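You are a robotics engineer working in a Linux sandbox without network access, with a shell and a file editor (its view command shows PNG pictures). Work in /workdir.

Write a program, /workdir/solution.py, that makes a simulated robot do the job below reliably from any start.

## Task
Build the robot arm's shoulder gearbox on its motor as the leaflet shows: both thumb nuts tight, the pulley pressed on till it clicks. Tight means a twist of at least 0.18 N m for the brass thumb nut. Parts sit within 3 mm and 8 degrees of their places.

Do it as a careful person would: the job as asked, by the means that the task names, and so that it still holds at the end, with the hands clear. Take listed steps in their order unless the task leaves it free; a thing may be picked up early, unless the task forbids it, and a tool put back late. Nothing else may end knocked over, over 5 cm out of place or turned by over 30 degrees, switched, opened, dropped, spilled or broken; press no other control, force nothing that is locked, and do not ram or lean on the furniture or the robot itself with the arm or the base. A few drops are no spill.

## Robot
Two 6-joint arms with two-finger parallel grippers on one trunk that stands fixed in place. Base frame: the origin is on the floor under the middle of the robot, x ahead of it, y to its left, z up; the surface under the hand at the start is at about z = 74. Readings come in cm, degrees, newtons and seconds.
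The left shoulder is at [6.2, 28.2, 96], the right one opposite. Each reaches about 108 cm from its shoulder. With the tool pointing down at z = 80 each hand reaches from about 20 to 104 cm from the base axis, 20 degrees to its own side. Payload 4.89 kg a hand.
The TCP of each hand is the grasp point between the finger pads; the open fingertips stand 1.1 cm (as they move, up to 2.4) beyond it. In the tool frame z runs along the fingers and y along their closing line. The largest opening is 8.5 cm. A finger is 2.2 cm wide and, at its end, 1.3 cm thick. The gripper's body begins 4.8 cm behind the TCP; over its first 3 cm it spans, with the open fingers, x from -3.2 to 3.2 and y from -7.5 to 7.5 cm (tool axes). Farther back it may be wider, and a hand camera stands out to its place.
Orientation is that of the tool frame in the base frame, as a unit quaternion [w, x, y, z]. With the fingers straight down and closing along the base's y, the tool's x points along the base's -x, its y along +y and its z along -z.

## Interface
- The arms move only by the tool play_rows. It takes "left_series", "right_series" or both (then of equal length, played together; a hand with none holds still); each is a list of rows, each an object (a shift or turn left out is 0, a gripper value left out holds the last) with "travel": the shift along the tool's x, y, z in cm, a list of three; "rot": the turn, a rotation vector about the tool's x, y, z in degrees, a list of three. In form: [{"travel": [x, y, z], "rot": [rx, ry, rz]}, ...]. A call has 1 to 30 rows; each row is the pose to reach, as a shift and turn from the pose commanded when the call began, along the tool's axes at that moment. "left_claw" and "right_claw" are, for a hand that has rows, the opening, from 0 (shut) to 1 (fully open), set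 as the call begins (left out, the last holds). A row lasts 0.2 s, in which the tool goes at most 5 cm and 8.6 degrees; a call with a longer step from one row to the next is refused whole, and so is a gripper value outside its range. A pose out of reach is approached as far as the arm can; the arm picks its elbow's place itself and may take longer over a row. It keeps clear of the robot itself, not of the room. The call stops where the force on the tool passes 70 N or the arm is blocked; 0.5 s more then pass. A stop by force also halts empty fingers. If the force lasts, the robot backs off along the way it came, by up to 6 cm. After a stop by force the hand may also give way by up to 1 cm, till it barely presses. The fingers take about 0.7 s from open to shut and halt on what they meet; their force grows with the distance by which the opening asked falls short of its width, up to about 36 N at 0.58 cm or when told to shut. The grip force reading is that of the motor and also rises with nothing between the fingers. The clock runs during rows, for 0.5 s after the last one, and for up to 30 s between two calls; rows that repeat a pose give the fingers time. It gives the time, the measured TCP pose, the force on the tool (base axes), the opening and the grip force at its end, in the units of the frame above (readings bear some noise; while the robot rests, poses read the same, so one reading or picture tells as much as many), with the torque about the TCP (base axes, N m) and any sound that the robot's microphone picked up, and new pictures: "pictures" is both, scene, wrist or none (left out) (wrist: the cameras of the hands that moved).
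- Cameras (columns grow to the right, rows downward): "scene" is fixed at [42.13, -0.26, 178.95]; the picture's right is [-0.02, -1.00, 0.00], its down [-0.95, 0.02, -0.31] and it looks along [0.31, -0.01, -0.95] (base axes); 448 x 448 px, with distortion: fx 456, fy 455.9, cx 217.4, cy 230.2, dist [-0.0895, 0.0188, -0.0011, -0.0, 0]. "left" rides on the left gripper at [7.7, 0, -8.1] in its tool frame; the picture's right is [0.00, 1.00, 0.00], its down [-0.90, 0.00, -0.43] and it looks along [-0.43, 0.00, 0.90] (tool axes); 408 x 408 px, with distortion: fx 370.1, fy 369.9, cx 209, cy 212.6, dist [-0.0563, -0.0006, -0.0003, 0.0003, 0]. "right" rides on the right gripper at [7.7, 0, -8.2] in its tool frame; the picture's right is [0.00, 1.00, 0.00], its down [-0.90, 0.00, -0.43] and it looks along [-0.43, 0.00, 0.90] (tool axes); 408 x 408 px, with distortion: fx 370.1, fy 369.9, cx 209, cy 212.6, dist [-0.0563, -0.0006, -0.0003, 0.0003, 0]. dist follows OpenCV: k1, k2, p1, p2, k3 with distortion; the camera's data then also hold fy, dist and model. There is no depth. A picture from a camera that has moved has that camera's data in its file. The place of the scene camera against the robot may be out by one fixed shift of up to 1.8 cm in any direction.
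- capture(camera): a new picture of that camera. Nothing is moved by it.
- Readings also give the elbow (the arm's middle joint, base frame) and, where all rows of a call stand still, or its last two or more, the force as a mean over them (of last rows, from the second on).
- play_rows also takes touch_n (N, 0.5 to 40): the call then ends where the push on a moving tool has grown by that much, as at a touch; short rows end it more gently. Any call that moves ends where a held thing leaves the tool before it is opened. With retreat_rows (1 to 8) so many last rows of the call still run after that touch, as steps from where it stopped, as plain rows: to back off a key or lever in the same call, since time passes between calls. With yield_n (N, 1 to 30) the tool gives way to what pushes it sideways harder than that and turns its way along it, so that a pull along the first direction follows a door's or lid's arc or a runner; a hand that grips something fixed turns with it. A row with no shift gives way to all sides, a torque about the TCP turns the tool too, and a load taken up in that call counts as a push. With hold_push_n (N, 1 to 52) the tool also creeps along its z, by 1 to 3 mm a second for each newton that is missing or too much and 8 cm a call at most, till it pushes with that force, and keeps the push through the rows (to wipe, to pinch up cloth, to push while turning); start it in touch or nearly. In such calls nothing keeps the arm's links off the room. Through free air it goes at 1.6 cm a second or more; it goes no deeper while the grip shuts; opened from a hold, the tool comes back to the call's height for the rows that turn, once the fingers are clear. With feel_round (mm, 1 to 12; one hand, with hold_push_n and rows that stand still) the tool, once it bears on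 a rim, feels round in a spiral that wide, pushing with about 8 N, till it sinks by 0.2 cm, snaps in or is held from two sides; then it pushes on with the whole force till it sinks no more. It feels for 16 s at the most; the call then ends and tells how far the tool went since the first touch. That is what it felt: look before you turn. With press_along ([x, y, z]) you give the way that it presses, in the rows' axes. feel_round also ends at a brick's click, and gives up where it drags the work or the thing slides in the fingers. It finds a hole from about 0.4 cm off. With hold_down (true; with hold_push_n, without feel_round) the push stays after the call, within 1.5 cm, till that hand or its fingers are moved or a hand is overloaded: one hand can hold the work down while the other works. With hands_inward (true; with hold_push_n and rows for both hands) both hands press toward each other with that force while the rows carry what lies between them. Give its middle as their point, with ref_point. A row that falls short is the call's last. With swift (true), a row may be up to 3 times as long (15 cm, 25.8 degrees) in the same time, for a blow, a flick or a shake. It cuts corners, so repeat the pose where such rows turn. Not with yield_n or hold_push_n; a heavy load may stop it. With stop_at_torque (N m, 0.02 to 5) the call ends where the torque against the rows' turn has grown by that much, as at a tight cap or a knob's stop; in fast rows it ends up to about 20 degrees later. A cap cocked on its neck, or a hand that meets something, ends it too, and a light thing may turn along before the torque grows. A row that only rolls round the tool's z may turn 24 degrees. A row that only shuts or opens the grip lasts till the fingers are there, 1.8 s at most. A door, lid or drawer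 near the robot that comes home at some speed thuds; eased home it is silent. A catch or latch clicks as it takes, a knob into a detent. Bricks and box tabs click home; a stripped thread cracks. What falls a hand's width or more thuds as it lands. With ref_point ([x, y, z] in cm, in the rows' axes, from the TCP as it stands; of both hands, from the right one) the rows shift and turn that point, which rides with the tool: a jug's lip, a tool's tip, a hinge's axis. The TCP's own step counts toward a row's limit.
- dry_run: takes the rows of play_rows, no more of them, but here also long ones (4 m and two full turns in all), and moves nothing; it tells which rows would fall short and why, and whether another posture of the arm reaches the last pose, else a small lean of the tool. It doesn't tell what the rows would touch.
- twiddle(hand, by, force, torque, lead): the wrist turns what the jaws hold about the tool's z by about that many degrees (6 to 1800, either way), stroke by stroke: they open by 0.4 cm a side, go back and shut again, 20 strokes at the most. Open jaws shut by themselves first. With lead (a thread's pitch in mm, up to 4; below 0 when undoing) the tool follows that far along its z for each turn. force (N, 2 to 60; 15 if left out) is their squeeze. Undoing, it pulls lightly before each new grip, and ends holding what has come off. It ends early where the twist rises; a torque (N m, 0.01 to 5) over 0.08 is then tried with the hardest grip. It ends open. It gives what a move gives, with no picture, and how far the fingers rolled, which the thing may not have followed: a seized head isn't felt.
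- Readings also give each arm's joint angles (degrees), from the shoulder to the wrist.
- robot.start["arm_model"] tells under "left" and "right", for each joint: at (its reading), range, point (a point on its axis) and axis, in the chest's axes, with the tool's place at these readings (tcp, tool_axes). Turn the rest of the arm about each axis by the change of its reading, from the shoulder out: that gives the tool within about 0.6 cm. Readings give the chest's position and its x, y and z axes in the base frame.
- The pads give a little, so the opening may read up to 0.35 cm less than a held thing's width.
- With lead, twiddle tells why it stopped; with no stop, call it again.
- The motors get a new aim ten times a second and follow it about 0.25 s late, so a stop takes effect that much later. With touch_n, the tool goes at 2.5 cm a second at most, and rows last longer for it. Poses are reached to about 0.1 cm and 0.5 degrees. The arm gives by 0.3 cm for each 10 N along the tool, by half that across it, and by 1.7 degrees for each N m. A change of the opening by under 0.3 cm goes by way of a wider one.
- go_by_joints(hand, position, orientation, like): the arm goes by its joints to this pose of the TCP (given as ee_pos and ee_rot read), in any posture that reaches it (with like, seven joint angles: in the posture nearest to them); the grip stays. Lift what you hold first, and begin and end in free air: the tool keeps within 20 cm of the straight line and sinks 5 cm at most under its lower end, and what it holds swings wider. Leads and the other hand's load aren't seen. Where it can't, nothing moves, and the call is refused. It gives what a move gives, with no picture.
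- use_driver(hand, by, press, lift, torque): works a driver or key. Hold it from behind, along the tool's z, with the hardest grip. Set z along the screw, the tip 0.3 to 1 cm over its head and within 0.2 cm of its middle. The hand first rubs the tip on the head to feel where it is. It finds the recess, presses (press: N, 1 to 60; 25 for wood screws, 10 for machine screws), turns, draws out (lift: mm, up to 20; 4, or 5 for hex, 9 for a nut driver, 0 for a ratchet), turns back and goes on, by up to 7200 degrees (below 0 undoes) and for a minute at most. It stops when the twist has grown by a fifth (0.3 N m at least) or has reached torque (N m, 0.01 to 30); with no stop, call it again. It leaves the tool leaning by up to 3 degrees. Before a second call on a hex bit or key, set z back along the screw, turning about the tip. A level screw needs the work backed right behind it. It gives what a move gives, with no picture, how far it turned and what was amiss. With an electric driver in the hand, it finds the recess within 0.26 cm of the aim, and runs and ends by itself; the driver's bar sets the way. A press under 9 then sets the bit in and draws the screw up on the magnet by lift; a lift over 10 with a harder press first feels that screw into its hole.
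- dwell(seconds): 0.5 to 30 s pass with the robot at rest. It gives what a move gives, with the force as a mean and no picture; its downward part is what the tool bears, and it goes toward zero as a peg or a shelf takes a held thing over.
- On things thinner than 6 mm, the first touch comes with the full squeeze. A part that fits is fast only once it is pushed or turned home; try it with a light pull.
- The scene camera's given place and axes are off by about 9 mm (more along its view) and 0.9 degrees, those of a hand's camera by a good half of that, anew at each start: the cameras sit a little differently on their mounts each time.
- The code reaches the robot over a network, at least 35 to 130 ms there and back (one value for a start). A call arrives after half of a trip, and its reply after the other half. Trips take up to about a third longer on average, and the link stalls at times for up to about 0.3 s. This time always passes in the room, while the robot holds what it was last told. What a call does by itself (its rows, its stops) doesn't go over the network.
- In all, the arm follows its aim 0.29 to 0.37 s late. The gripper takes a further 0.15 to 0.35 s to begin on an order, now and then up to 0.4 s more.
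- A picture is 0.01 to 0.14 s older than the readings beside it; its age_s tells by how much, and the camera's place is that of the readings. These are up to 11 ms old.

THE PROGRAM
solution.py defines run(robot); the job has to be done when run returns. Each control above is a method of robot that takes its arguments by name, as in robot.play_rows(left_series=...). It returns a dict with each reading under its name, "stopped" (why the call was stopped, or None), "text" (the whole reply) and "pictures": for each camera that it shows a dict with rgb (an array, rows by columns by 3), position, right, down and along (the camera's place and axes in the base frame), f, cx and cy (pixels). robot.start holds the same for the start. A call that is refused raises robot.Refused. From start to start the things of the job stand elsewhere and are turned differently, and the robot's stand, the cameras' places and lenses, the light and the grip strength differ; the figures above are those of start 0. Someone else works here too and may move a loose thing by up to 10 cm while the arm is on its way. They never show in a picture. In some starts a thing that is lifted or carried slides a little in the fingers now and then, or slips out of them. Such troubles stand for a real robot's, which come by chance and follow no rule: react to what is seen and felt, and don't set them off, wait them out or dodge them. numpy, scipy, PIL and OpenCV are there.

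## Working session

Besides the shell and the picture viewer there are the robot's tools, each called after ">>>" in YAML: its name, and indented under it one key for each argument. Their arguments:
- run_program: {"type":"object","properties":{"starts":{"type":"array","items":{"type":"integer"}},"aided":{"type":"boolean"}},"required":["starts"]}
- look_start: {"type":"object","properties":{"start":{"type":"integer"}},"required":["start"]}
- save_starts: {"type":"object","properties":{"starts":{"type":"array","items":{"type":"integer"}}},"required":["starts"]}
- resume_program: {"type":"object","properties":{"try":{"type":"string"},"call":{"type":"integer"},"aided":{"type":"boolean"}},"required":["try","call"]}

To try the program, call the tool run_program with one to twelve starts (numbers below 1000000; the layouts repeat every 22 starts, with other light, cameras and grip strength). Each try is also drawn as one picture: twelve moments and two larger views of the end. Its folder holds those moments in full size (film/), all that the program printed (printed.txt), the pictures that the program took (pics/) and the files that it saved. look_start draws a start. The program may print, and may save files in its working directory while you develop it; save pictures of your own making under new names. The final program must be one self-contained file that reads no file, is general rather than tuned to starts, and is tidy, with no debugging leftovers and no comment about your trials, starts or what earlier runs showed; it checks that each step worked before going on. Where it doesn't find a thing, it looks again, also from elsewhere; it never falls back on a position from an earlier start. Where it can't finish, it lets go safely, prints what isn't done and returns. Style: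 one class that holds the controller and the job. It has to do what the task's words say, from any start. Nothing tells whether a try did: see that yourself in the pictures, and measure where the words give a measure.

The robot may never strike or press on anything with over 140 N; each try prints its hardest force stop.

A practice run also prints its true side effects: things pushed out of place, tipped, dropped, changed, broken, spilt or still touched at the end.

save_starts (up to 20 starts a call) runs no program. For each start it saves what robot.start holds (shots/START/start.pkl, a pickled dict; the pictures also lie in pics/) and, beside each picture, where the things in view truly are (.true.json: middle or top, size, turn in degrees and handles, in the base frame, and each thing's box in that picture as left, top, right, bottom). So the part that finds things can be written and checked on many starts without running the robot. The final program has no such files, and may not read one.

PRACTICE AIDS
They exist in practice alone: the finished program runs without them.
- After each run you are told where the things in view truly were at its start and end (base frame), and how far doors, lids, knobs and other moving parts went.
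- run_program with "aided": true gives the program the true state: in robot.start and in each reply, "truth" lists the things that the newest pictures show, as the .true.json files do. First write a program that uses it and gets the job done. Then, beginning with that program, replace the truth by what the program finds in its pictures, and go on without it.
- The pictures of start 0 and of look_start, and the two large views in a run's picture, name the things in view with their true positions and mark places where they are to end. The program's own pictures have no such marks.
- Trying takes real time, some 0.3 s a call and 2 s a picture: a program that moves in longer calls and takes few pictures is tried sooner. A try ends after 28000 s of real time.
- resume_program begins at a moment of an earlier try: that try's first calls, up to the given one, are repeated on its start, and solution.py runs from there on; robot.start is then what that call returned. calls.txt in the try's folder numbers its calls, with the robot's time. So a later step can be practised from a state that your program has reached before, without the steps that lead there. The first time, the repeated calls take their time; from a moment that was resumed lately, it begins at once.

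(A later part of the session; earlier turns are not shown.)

View /workdir/runs/051_start408/film.png

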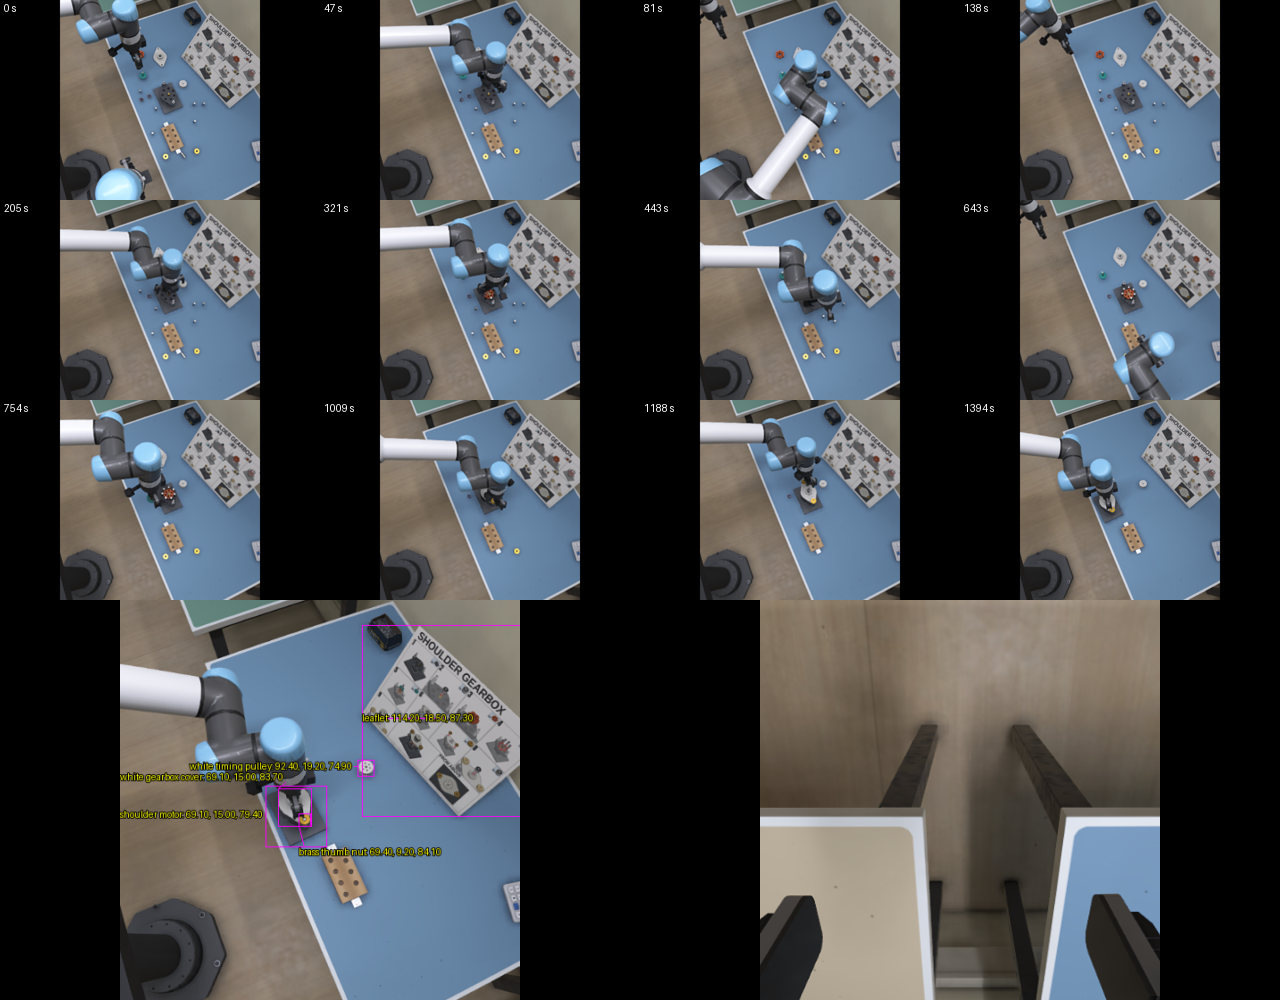

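```bash
cd /workdir/dev; wc -l a_head.py b_parts.py c_class.py d_stock.py e_job.py; cat e_job.py
```

```text
  148 a_head.py
  369 b_parts.py
  308 c_class.py
  233 d_stock.py
  507 e_job.py
 1565 total

    # -------------------------------------------------------------- planning

    def obstacles(self, but=None):
        """Points on everything that a hand must keep clear of, and that it could not rise past."""
        return np.concatenate([self.fixtures, placed(UNDER_PLATE, self.motor)] + self.pieces(but))

    def room(self, hand, position, axes, boxes, points):
        """How far the hand and the wrist keep from the points and from the table."""
        joint, normal, _ = self.wrist(hand, position, axes)
        aside = normal * (WRIST_SIDE if hand == "left" else -WRIST_SIDE)
        housings = np.array([position - TOOL_LENGTH * axes[:, 2], joint, joint + aside / 2, joint + aside])
        slopes = np.array([axes[2, 0], -abs(axes[2, 1]), axes[2, 2]])
        lowest = position[2] + (boxes[1:] * slopes).min(1).sum(1).min()
        return min(clearance(points, position, axes, boxes), lowest - self.table_z - 0.5,
                   cdist(housings, points).min(initial=99.0) - WRIST_RADIUS,
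                   housings[:, 2].min() - self.table_z - WRIST_RADIUS - 1.0)

    def best_pose(self, hands, poses, width, gap, points, rise=4.0):
        """Of the hands and the poses in their reach, the choice that keeps farthest from the points, or None."""
        boxes, choices = hand_boxes(width + gap, width), []
        points = points[np.linalg.norm((points - poses[0][0])[:, :2], axis=1) < 45.0]
        for hand, (index, (position, axes)) in product(hands, enumerate(poses)):
            across = max(0.0, position[1] * (-1.0 if hand == "left" else 1.0))
            if across < 25.0 and self.reaches(hand, position, axes) and self.reaches(hand, position + rise * UP, axes):
                if self.room(hand, position, axes, boxes, points[::12]) <= 0.1:
                    continue
                room = self.room(hand, position, axes, boxes, points)
                yaw, lean, _ = self.angles(hand, position, axes)
                cost = abs(yaw - self.bearing_of(hand, position)) / 600 + abs(lean) / 60 + across / 60 - min(room, 1.0)
                choices.append(Record(hand=hand, index=index, position=position, axes=axes, yaw=yaw, room=room,
                                      cost=cost + 0.1 * (hand != self.working), opening=width + gap))
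        return min((choice for choice in choices if choice.room > 0.1), key=lambda choice: choice.cost, default=None)

    def plan_grip(self, part, fitters, ranks=None):
        """The best way to take a part, or None. A grip of rank 0 serves to fit the part or to tip it;
        any other only to bring it to a better place."""
        spec = PARTS[part.kind]
        body, plate = body_of(part), placed(UNDER_PLATE, self.motor)
        if body[:, 2].max() < self.motor.place[2] and any(covers(plate, point) for point in body):
            return None
        if spec.tilt:
            half = (spec.tilt - PARTS[spec.then].tilt) / 2
            ways = [(HANDS, spec, (half + 5.0, 5.0 - half), (spec.back,)), (HANDS, spec, (0.0,), (0.0,))]
        else:
            ways = [(fitters.hands, spec, leans, (0.0,)) for leans in ((fitters.lean,), LEANS[:3])]
        holds = [spec, BY_ITS_ENDS] if part.kind == "lying pin" else [spec]
        ways += [(HANDS, hold, leans, (0.0,)) for leans in ((0.0,), LEANS) for hold in holds]
        ways += [(HANDS, hold, LEANS, (hold.slack, -hold.slack)) for hold in holds]
        for rank, (hands, hold, leans, shifts) in enumerate(ways[:ranks]):
            sides = np.arange(0.0, 360.0, 10.0)
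            if hold.across is not None:
                period = min(hold.period, 180) if rank else hold.period
                sides = part.yaw + hold.across - 90.0 + np.arange(0.0, 360.0, period)
            poses = [grip_pose(hold, part.place + polar(shift, side), side + 180.0 * (lean < 0), lean)
                     for lean, side, shift in product(leans, sides, shifts)]
            grip = self.best_pose(hands, poses, hold.width, 2.0 if hold is BY_ITS_ENDS else 1.0, self.obstacles(part))
            if grip:
                grip.part, grip.hold, grip.rank = part, hold, rank
                return grip
        return None

    def fitters(self, kind, seat):
        """The hands that can hold a part of the kind in its seat, and the lean that they need for it."""
        spec = PARTS[kind]
        for lean, rise in ((0.0, 7.0), (0.0, 1.0), (-10.0, 4.0), (-20.0, 4.0)):
            poses = [grip_pose(spec, seat, yaw, lean) for yaw in np.arange(0.0, 360.0, 10.0)]
            hands = [hand for hand in HANDS if self.best_pose([hand], poses, spec.width, 1.0, self.obstacles(), rise)]
            if hands:
                return Record(hands=hands, lean=lean)
        raise Unfinished(f"the seat of the {kind} is out of reach")

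    def best_turn(self, place, yaws, rise):
        """Of these turns of the held part at the place, the one that leaves the hand the most room, or None."""
        poses = [self.holding(place, yaw) for yaw in yaws]
        choice = self.best_pose([self.held.hand], poses, self.held.width, 0.7, self.obstacles(), rise)
        return choice and yaws[choice.index]

    def free_spot(self, fitters):
        """A place on the table, and a turn, at which the held part can be set down for the fitters."""
        kind, yaws = self.held.kind, np.arange(0.0, 360.0, 15.0)
        outline = np.concatenate([share * np.concatenate(PARTS[kind].body) for share in (1.0, 0.7, 0.35)])
        outlines = np.array([outline @ turn("z", yaw).T for yaw in yaws])
        others = cKDTree(self.obstacles()[:, :2])
        spots = self.table.grid[::10, ::10][self.table.inside[::10, ::10] > 4.0]
        room = others.query(spots[:, :2])[0] - PARTS[kind].radius
        spots = spots[np.argsort(0.03 * cdist(spots, [self.foot(), self.motor.place]).sum(1) - np.minimum(room, 5.0))]
        for ranks, lean in ((1, 0.0), (2, -20.0)):
            for spot in spots:
                if not any(self.reaches(hand, spot + 8.0 * UP, attitude(self.bearing_of(hand, spot), lean))
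                           for hand in fitters.hands):
                    continue
                points = spot + outlines
                free = np.minimum(others.query(points[..., :2])[0], self.inside(points) - 1.0).min(1) > 1.0
                yaw = self.best_turn(spot, yaws[free], 4.0) if free.any() else None
                if yaw is not None and self.plan_grip(Record(kind=kind, place=spot, yaw=yaw), fitters, ranks):
                    return spot, yaw
        raise Unfinished(f"there is no free spot for the {kind}")

    # -------------------------------------------------------------- handling

    def set_opening(self, hand, opening):
        self.play(hand, [self.aim[hand]], opening=opening)

    def reach_down(self, grip, above):
        """Comes down on a planned pose from this far above it. Tells how far over it a touch stopped the hand."""
        hand, start = grip.hand, grip.position + above * UP
        self.use(hand)
        self.travel(hand, np.r_[start[:2], max(start[2], self.aim[hand][0][2])], grip.axes,
                    self.cruise if grip.axes[2, 2] > -0.99 else 0.0, opening=grip.opening)
        self.set_opening(hand, grip.opening)
        self.move(hand, start, grip.axes, step=2.5)
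        if (self.move(hand, grip.position + 0.4 * UP, grip.axes, step=0.5, touch_n=4.0)
                and self.creep(hand, grip.position, grip.axes)):
            return 0.0
        self.move(hand, self.aim[hand][0] + 0.2 * UP, grip.axes)
        return max(self.aim[hand][0][2] - grip.position[2], 0.1)

    def pick(self, grip):
        """Takes a part that was just located. One that is to be tipped counts as its next kind from then on."""
        hand, part, spec = grip.hand, grip.part, PARTS[grip.part.kind]
        short = self.reach_down(grip, height_of(part.kind) - grip.hold.grip + (0.8 if part.exact else 2.0))
        if short < 1.5:
            self.set_opening(hand, 0.0)
        if abs(self.opening(hand) - grip.hold.width) > 0.4:
            self.set_opening(hand, grip.opening)
            self.setbacks.append(part.place)
            raise Mishap(f"the fingers missed the {part.kind}")
        tcp, axes = self.pose(hand)
        kind, foot, frame = part.kind, part.place, turn("z", part.yaw)
        if spec.tilt and grip.rank == 0:
            side = turn("z", np.degrees(np.arctan2(-axes[1, 2], -axes[0, 2])))
            kind, frame = spec.then, side @ turn("y", spec.tilt - PARTS[spec.then].tilt)
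            foot = part.place + side @ spec.foot - frame @ PARTS[kind].foot
        self.held = Record(kind=kind, hand=hand, width=self.opening(hand), frame=axes.T @ frame,
                           offset=axes.T @ (foot - tcp) * [1.0, 0.0, 1.0],
                           ready=part.exact and not (short or spec.tilt or grip.rank))
        if self.held.ready:
            self.held.as_taken = self.sight_held()
        self.forget(part)
        if not self.move(hand, self.aim[hand][0] + 2.0 * UP, step=0.5, touch_n=15.0):
            self.release()
            self.setbacks.append(part.place)
            raise Mishap(f"the {part.kind} is stuck")

    def drag(self, part):
        """Draws a part that can't be taken toward open space, with the shut fingertips on its top."""
        spec, points = PARTS[part.kind], self.obstacles(part)
        self.setbacks.append(part.place)
        body = body_of(part)
        walls = cKDTree(points[points[:, 2] > part.place[2] + 0.3, :2])

        def space(shift):
            way = body + np.linspace(0.2, 1.0, 5)[:, None, None] * shift
            return np.log(np.clip(np.minimum(walls.query(way[..., :2])[0], self.inside(way)).min(1), 0.05, 3.0)).sum()

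        top = body[body[:, 2] > body[:, 2].max() - 0.15].mean(0)
        outward = np.degrees(np.arctan2(*(top - self.motor.place)[1::-1]))
        spots = top - 0.3 * UP + polar([0.0, spec.slack, -spec.slack], part.yaw if spec.across == 90.0 else outward)
        # A part that can roll is drawn mainly along its axis.
        shifts = polar(1.0, np.arange(0.0, 360.0, 15.0)) * [4.0, 2.0 if spec.across == 90.0 else 4.0, 0.0]
        shifts = sorted(shifts @ turn("z", part.yaw).T, key=space, reverse=True)[:4]
        for (step, sides), shift in product(((30.0, [0.0]), (15.0, [0.0, -20.0, 20.0, -38.0, 38.0])), shifts):
            poses = [touch_pose(*way) for way in product(spots, np.arange(0.0, 360.0, step), LEANS, sides)]
            for old in self.blocked:
                poses = [(position, axes) for position, axes in poses
                         if np.linalg.norm(position - old.position) > 3.0 or np.trace(axes.T @ old.axes) < 2.7]
            touch = self.best_pose(HANDS, poses, 0.0, 0.0, np.r_[points, points - shift / 2, points - shift])
            if touch:
                if self.reach_down(touch, 2.0) > 0.9:
                    self.blocked.append(touch)
                self.push(touch.hand, 3.0, 16, shift)
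                self.move(touch.hand, self.aim[touch.hand][0] + 2.5 * UP, step=0.5)
                part.place = part.place + 0.7 * shift
                return
        raise Mishap(f"the {part.kind} can't be got at")

    def holding(self, place, yaw):
        """The tool's pose in which the held part stands upright at the place, turned by the yaw."""
        axes = turn("z", yaw) @ self.held.frame.T
        return place - axes @ self.held.offset, axes

    def foot(self):
        """Where the held part's foot is."""
        position, axes = self.pose(self.held.hand)
        return position + axes @ self.held.offset

    def sight_held(self):
        """What the camera sees of the held part, with its shift along the tool's axes from where it should be,
        and its turn against the tool."""
        view = sort_colours(self.look(self.held.hand))
        seen = sight(view, self.held.kind, self.foot(), 0.7)
        seen.shift = (seen.place - self.foot()) @ view.tool
        seen.twist = seen.yaw - np.degrees(np.arctan2(view.tool[1, 1], view.tool[0, 1]))
        return seen

    def check_grip(self):
        """Looks whether the held part has slid, or the cover has turned, in the fingers. Once in a step,
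        that calls for a new grip; after that, touch tells whether the part goes into its seat."""
        before, seen = self.held.as_taken, self.sight_held()
        plain = seen.score > 0.75 * before.score and min(seen.share, before.share) > 0.25
        turned = self.held.kind == "cover" and abs(wrap(seen.twist - before.twist, 180.0)) > 1.5
        if plain and (turned or np.linalg.norm(seen.shift - before.shift) > 0.25) and not self.slid:
            self.slid = True
            raise Mishap(f"the {self.held.kind} slid in the fingers")

    def release(self):
        """Lets the held part go and draws the fingers up past it."""
        held, self.held = self.held, None
        self.set_opening(held.hand, held.width + 0.7)
        rise = height_of(held.kind) - PARTS[held.kind].grip + 1.2
        self.move(held.hand, self.aim[held.hand][0] + rise * UP, step=0.8)

    def convey(self, place, yaw):
        """Brings the held part to the place, no higher than it and the hand need to pass over things."""
        held, hand = self.held, self.held.hand
        start, goal = self.aim[hand], self.holding(place, yaw)
        body = held.offset + np.concatenate(PARTS[held.kind].body) @ held.frame.T
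        points, boxes = self.obstacles(), hand_boxes(held.width)
        way, floors = [start] + self.line(hand, start, goal, CARRY_STEP), []
        for position, axes in way:
            part = position + body @ axes.T
            under = points[cKDTree(part[:, :2]).query(points[:, :2])[0] < 2.0, 2].max(initial=self.table_z)
            z = position[2] + under + 1.0 + PARTS[held.kind].slide - part[:, 2].min()
            while z < self.cruise and self.room(hand, np.r_[position[:2], z - 1.0], axes, boxes, points) < 0.5:
                z += 0.5
            floors.append(min(z, self.cruise))
        floors[0], floors[-1] = max(floors[0], start[0][2]), max(floors[-1], goal[0][2])
        track = [position[:2] for position, _ in way]
        heights = np.max(floors - 1.5 * np.maximum(cdist(track, track) - 1.0, 0.0), axis=1)
        way = [start] + [(np.r_[position[:2], z], axes) for (position, axes), z in zip(way, heights)] + [goal]
        self.play(hand, [pose for leg in zip(way, way[1:]) for pose in self.line(hand, *leg, 1.2 * CARRY_STEP)])

    def put_aside(self, fitters):
        """Sets the held part down on a free spot, by touch."""
        held = self.held
        spot, yaw = self.free_spot(fitters)
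        self.convey(spot + (2.0 + PARTS[held.kind].slide) * UP, yaw)
        if self.move(held.hand, *self.holding(spot + 0.9 * UP, yaw), step=0.3, touch_n=3.0):
            self.creep(held.hand, *self.holding(spot - 1.6 * UP, yaw), touch=3.0)
        self.set_down = Record(kind=held.kind, place=np.r_[self.foot()[:2], self.table_z], yaw=yaw)
        self.parts.append(self.set_down)
        self.release()

    def choose(self, kind, fitters):
        """The part of the kind to take next, and a grip for it if there is one. What lies on something goes first."""
        def preference(pair):
            part, grip = pair
            ease = (part.kind != kind, grip.rank, grip.cost) if grip else (2,)
            return (-round(part.place[2] - self.table_z), *ease)

        pairs = [(part, self.plan_grip(part, fitters)) for part in self.parts if family(part.kind) == kind]
        if not pairs:
            raise Mishap(f"no {kind} is to be found")
        return min(pairs, key=preference)

    def fetch(self, kind, fitters):
        """Takes a part of the kind upright with one of the fitters. Where it must, it first draws the part
        into the open, tips it, or brings it to them."""
        for _ in range(12):
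            part = self.locate(*self.choose(kind, fitters))
            if not part:
                self.take_stock()
                continue
            grip = self.plan_grip(part, fitters)
            if not grip or self.setbacks_at(part.place) % 3 == 2:
                self.drag(part)
                continue
            self.pick(grip)
            if self.held.ready:
                return
            self.put_aside(fitters)
        raise Mishap(f"no {kind} could be taken")

    def carry(self, place, yaw, above, period=10.0):
        """Brings the held part over its seat. Gives the turn that it then has."""
        hand = self.held.hand
        yaw = self.best_turn(place + 0.15 * UP, yaw + np.arange(0.0, 360.0, period), 0.0)
        if yaw is None:
            raise Mishap(f"the hand has no room at the seat of the {self.held.kind}")
        self.convey(place + (above + 1.5) * UP, yaw)
        self.check_grip()
        self.creep(hand, *self.holding(place + above * UP, yaw))
        return yaw

    def push(self, hand, force, rows=3, shift=(0.0, 0.0, 0.0), **options):
        """Pushes straight down with this force, and meanwhile moves by the shift."""
        frame = self.aim[hand][1]
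        options[hand + "_series"] = [{"travel": (frame.T @ shift * (row + 1) / rows).tolist()} for row in range(rows)]
        self.call(self.robot.play_rows, hand, hold_push_n=force, press_along=(-frame[2]).tolist(), **options)

    def lower(self, place, yaw, slack=0.2, force=12.0, spirals=SPIRALS):
        """Lowers the held part till its foot is within the slack of the place; on a rim it feels for the way in."""
        hand = self.held.hand
        self.creep(hand, *self.holding(place - 0.4 * UP, yaw), touch=min(force, 8.0))
        for width in spirals:
            rim = self.foot()[2]
            if rim - place[2] > slack:
                self.push(hand, force, feel_round=width)
            foot = self.foot()
            if foot[2] - place[2] <= slack:
                return
            if rim - foot[2] > 0.2:  # it has begun to go in, and a move back would drag the motor along
                place = np.r_[foot[:2], place[2]]
            self.move(hand, *self.holding(np.r_[place[:2], foot[2] + 0.4], yaw), step=0.3)
            self.creep(hand, *self.holding(place - 0.4 * UP, yaw), touch=min(force, 8.0))
        if self.foot()[2] - place[2] > slack:
            raise Mishap(f"the {self.held.kind} did not go into its seat")

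    def inspect(self, kind, seat):
        """Looks at a seat from above, from up to three sides. Gives the part as seen in it, or None."""
        hand = self.working
        position, heading = np.r_[seat[:2], self.motor.place[2] + SHAFT_TOP + 6.0], self.bearing_of(hand, seat)
        for yaw in (self.angles(hand, *self.aim[hand])[0], heading + 50.0, heading - 50.0):
            self.travel(hand, position, attitude(yaw), position[2], opening=FULL_OPENING)
            seen = sight(sort_colours(self.look(hand)), kind, seat, 0.8)
            if seen.score > 0.7 * PARTS[kind].least and np.linalg.norm(seen.place - seat) < 0.2:
                return seen
        return None

    def withdraw(self):
        """After a mishap: feels whether the working hand still holds its part, draws it up, and parks the other."""
        hand, held, self.held = self.working, self.held, None
        if held and self.opening(hand) < 0.4:
            self.set_opening(hand, held.width)
        elif held and self.opening(hand) < held.width + 0.4:
            self.held, held.width = held, self.opening(hand)
        position = self.aim[hand][0]
        self.move(hand, position + 2.0 * UP, step=0.5)
        if not self.held:
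            self.move(hand, np.r_[position[:2], max(position[2] + 2.0, self.cruise)])
        self.use(hand)

    def recover(self, kind, seat, fitters):
        """Makes ready for another try: sets down what the hand still holds, or else looks over the table again.
        Gives the part if it has dropped into its seat and needs no fastening."""
        self.withdraw()
        if self.held:
            self.put_aside(fitters)
            return None
        seen = kind not in ("nut", "pulley") and self.inspect(kind, seat)
        if not seen:
            self.take_stock()
        return seen

    # ------------------------------------------------------------------- job

    def fit(self, kind, seat, insert):
        """One step of the leaflet: fetches a part, lets insert put it into its seat, and checks it there."""
        fitters, trouble = self.fitters(kind, self.last_hold(kind, seat)), None
        self.slid = False
        for _ in range(10):
            try:
                seen = trouble and self.recover(kind, seat, fitters)
                if not seen:
                    self.fetch(kind, fitters)
                    insert(seat)
                    self.release()
                    seen = self.inspect(kind, seat)
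                if not seen:
                    raise Mishap(f"the {kind} is not seen in its seat")
                self.fitted.append(Record(kind=kind, place=seat, yaw=seen.yaw))
                self.parts = [part for part in self.parts if np.linalg.norm((part.place - seat)[:2]) > 1.5]
                return
            except Mishap as mishap:
                print(f"Trouble: {mishap}.")
                trouble = mishap
        raise Unfinished(str(trouble))

    def last_hold(self, kind, seat):
        """The lowest place of a part at which the fingers still have room: the cover's boss stops them short."""
        return seat + 0.6 * UP * (kind == "bearing" and seat[2] > self.motor.place[2] + COVER_TOP)

    def insert_cam_bearing(self, seat):
        """The bearing goes over the motor's shaft first, and then aside onto the cam."""
        between = (seat + self.motor.place) / 2
        yaw = self.carry(between, 0.0, CAM_TIP + 0.3)
        self.creep(self.held.hand, *self.holding(between + (CAM_TIP - 0.4) * UP, yaw))
        self.lower(seat, yaw)

    def insert_disc(self, seat):
        self.lower(seat, self.carry(seat, self.motor.yaw + 30.0, CAM_TIP + 0.3, 60.0))

    def insert_pin(self, seat):
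        self.lower(seat, self.carry(seat, 0.0, 2.5))

    def insert_rotor(self, seat):
        """The rotor's drive pins go into the holes of the disc."""
        self.show_rotor()
        disc = next(part for part in self.fitted if part.kind == "disc")
        self.lower(seat, self.carry(seat, disc.yaw, 2.3, 60.0))

    def show_rotor(self):
        """Holds the rotor up to the other hand's camera, to learn how its drive pins are turned."""
        hand = self.held.hand
        other, side = ("right", 1.0) if hand == "left" else ("left", -1.0)
        place = np.array([self.shoulder[hand][0] + 64.0, 10.0 * side, self.table_z + 23.0])
        relative = self.angles(hand, *self.holding(place, 0.0))[0]
        self.convey(place, -relative)
        position, axes = self.facing(other, place + 0.5 * UP, 19.0, 55.0 * side, -85.0)
        self.move(other, position - 8.0 * axes[:, 2] + 3.0 * UP, axes, opening=FULL_OPENING)
        self.move(other, position, axes)
        best = 0.0
        for extra in (0.0, 10.0, -10.0):
            self.move(hand, *self.holding(place, extra - relative))
            yaw, lead = find_drive_pins(self.look(other), self.foot())
            if lead > best:
                best, frame = lead, self.pose(hand)[1].T @ turn("z", yaw)
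            if best > 1.08:
                break
        self.held.frame = frame
        self.move(other, position - 8.0 * axes[:, 2] + 3.0 * UP, axes)
        self.park(other)
        if best < 1.06:
            raise Mishap("the rotor's drive pins are not where they should be")

    def insert_cover(self, seat):
        """The cover goes over the shaft and both studs at once. Feeling round would lever the rotor out."""
        self.lower(seat, self.carry(seat, self.motor.yaw, SHAFT_TOP - STANDOFF_TOP + 0.4, 180.0), spirals=())

    def insert_nut(self, seat):
        """Sets the nut on its thread and turns it down till it is tight on the cover. A weak grip slips on it
        short of the first twist asked for, so the later ones lie nearer to the 0.18 N m that it needs."""
        hand, left = self.held.hand, THREAD_LENGTH
        self.lower(seat + left * UP, self.carry(seat, 0.0, STUD_TOP - COVER_TOP + 0.4), 0.25, 6.0)
        for torque in NUT_TORQUES:
            turns = min(left / THREAD_PITCH + 1.0, 4.0)
            self.call(self.robot.twiddle, hand, hand=hand, by=360 * turns, lead=10 * THREAD_PITCH, torque=torque)
            left = max(left - self.now["fingers rolled"] / 360 * THREAD_PITCH, 0.0)
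            if "torque asked for" in self.now["text"] and left < 0.25:
                return
            upright = attitude(self.angles(hand, *self.aim[hand])[0])
            self.creep(hand, seat + (left + self.held.offset[2]) * UP, upright)
        raise Mishap("the nut could not be tightened")

    def insert_top_bearing(self, seat):
        """The bearing goes down the rotor's shaft till the fingers meet the cover's boss, which is all but home.
        They then feel for it just over its seat: if it is there, it stands on the boss's rim."""
        hand, width = self.held.hand, self.held.width
        yaw = self.carry(self.last_hold("bearing", seat), 0.0, SHAFT_TOP - BEARING_FOOT - 0.2)
        tips = np.array([[x, 0.0, fingertip(width)] for x in (-1.1, 1.1)])
        lowest = self.on_motor(z=BOSS_TOP - ((tips - self.held.offset) @ self.held.frame)[:, 2].min())
        self.creep(hand, *self.holding(lowest - 0.4 * UP, yaw), touch=6.0)
        for spiral in SPIRALS:
            self.set_opening(hand, width + 0.7)
            self.creep(hand, *self.holding(lowest + 0.9 * UP, yaw))
            self.set_opening(hand, width - 0.4)
            if self.opening(hand) < width - 0.17:
                return
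            self.set_opening(hand, 0.0)
            self.push(hand, 9.0, feel_round=spiral)
        raise Mishap("the bearing did not go into its seat")

    def insert_pulley(self, seat):
        """Presses the pulley onto the rotor's shaft till it clicks."""
        yaw = self.carry(seat, self.motor.yaw, SHAFT_TOP - PULLEY_FOOT + 0.4, 60.0)
        self.clicked = False
        self.lower(seat, yaw, 0.9, 8.0)
        for force in (12.0, 18.0, 24.0):
            self.push(self.held.hand, force, 6)
            if self.clicked:
                return
        raise Mishap("the pulley did not click")

    def build(self):
        """The steps of the leaflet, in their order."""
        self.calibrate(self.find_motor())
        self.take_stock()
        cam = self.on_motor(CAM_OFFSET)
        self.fit("bearing", cam, self.insert_cam_bearing)
        self.fit("disc", cam, self.insert_disc)
        disc = self.fitted[-1]
        for hole in (0, 3, 4, 1, 2, 5, 6):
            self.fit("pin", self.on_motor(RING_RADIUS, hole * 360 / 7, PIN_FOOT), self.insert_pin)
        disc.yaw = (self.inspect("disc", cam) or disc).yaw
        self.fit("rotor", self.on_motor(z=ROTOR_FOOT), self.insert_rotor)
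        self.fit("cover", self.on_motor(z=STANDOFF_TOP), self.insert_cover)
        for angle in (0.0, 180.0):
            self.fit("nut", self.on_motor(STUD_RADIUS, angle, COVER_TOP), self.insert_nut)
        self.fit("bearing", self.on_motor(z=BEARING_FOOT), self.insert_top_bearing)
        self.fit("pulley", self.on_motor(z=PULLEY_FOOT), self.insert_pulley)

    def give_up(self, trouble):
        """Tells what isn't done, and sets down what the hand still holds."""
        done = [part.kind for part in self.fitted]
        left = [f"{count - done.count(kind)} x {kind}" for kind, count in NEEDED.items() if done.count(kind) < count]
        print(f"The gearbox is not finished, because {trouble}. Not fitted: {', '.join(left)}.")
        self.withdraw()
        if self.held:
            self.put_aside(Record(hands=HANDS, lean=0.0))

    def run(self):
        """Does the job, or as much of it as it can, and takes the hands clear."""
        try:
            try:
                self.build()
                print("The gearbox is built: both nuts are tight and the pulley has clicked.")
            except Exception as trouble:  # whatever it is, the hands must end empty and clear
                self.give_up(trouble)
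            for hand in HANDS:
                self.park(hand)
        except (Unfinished, Mishap) as trouble:
            print(f"The hands could not be taken clear, because {trouble}.")


def run(robot):
    GearboxJob(robot).run()
```

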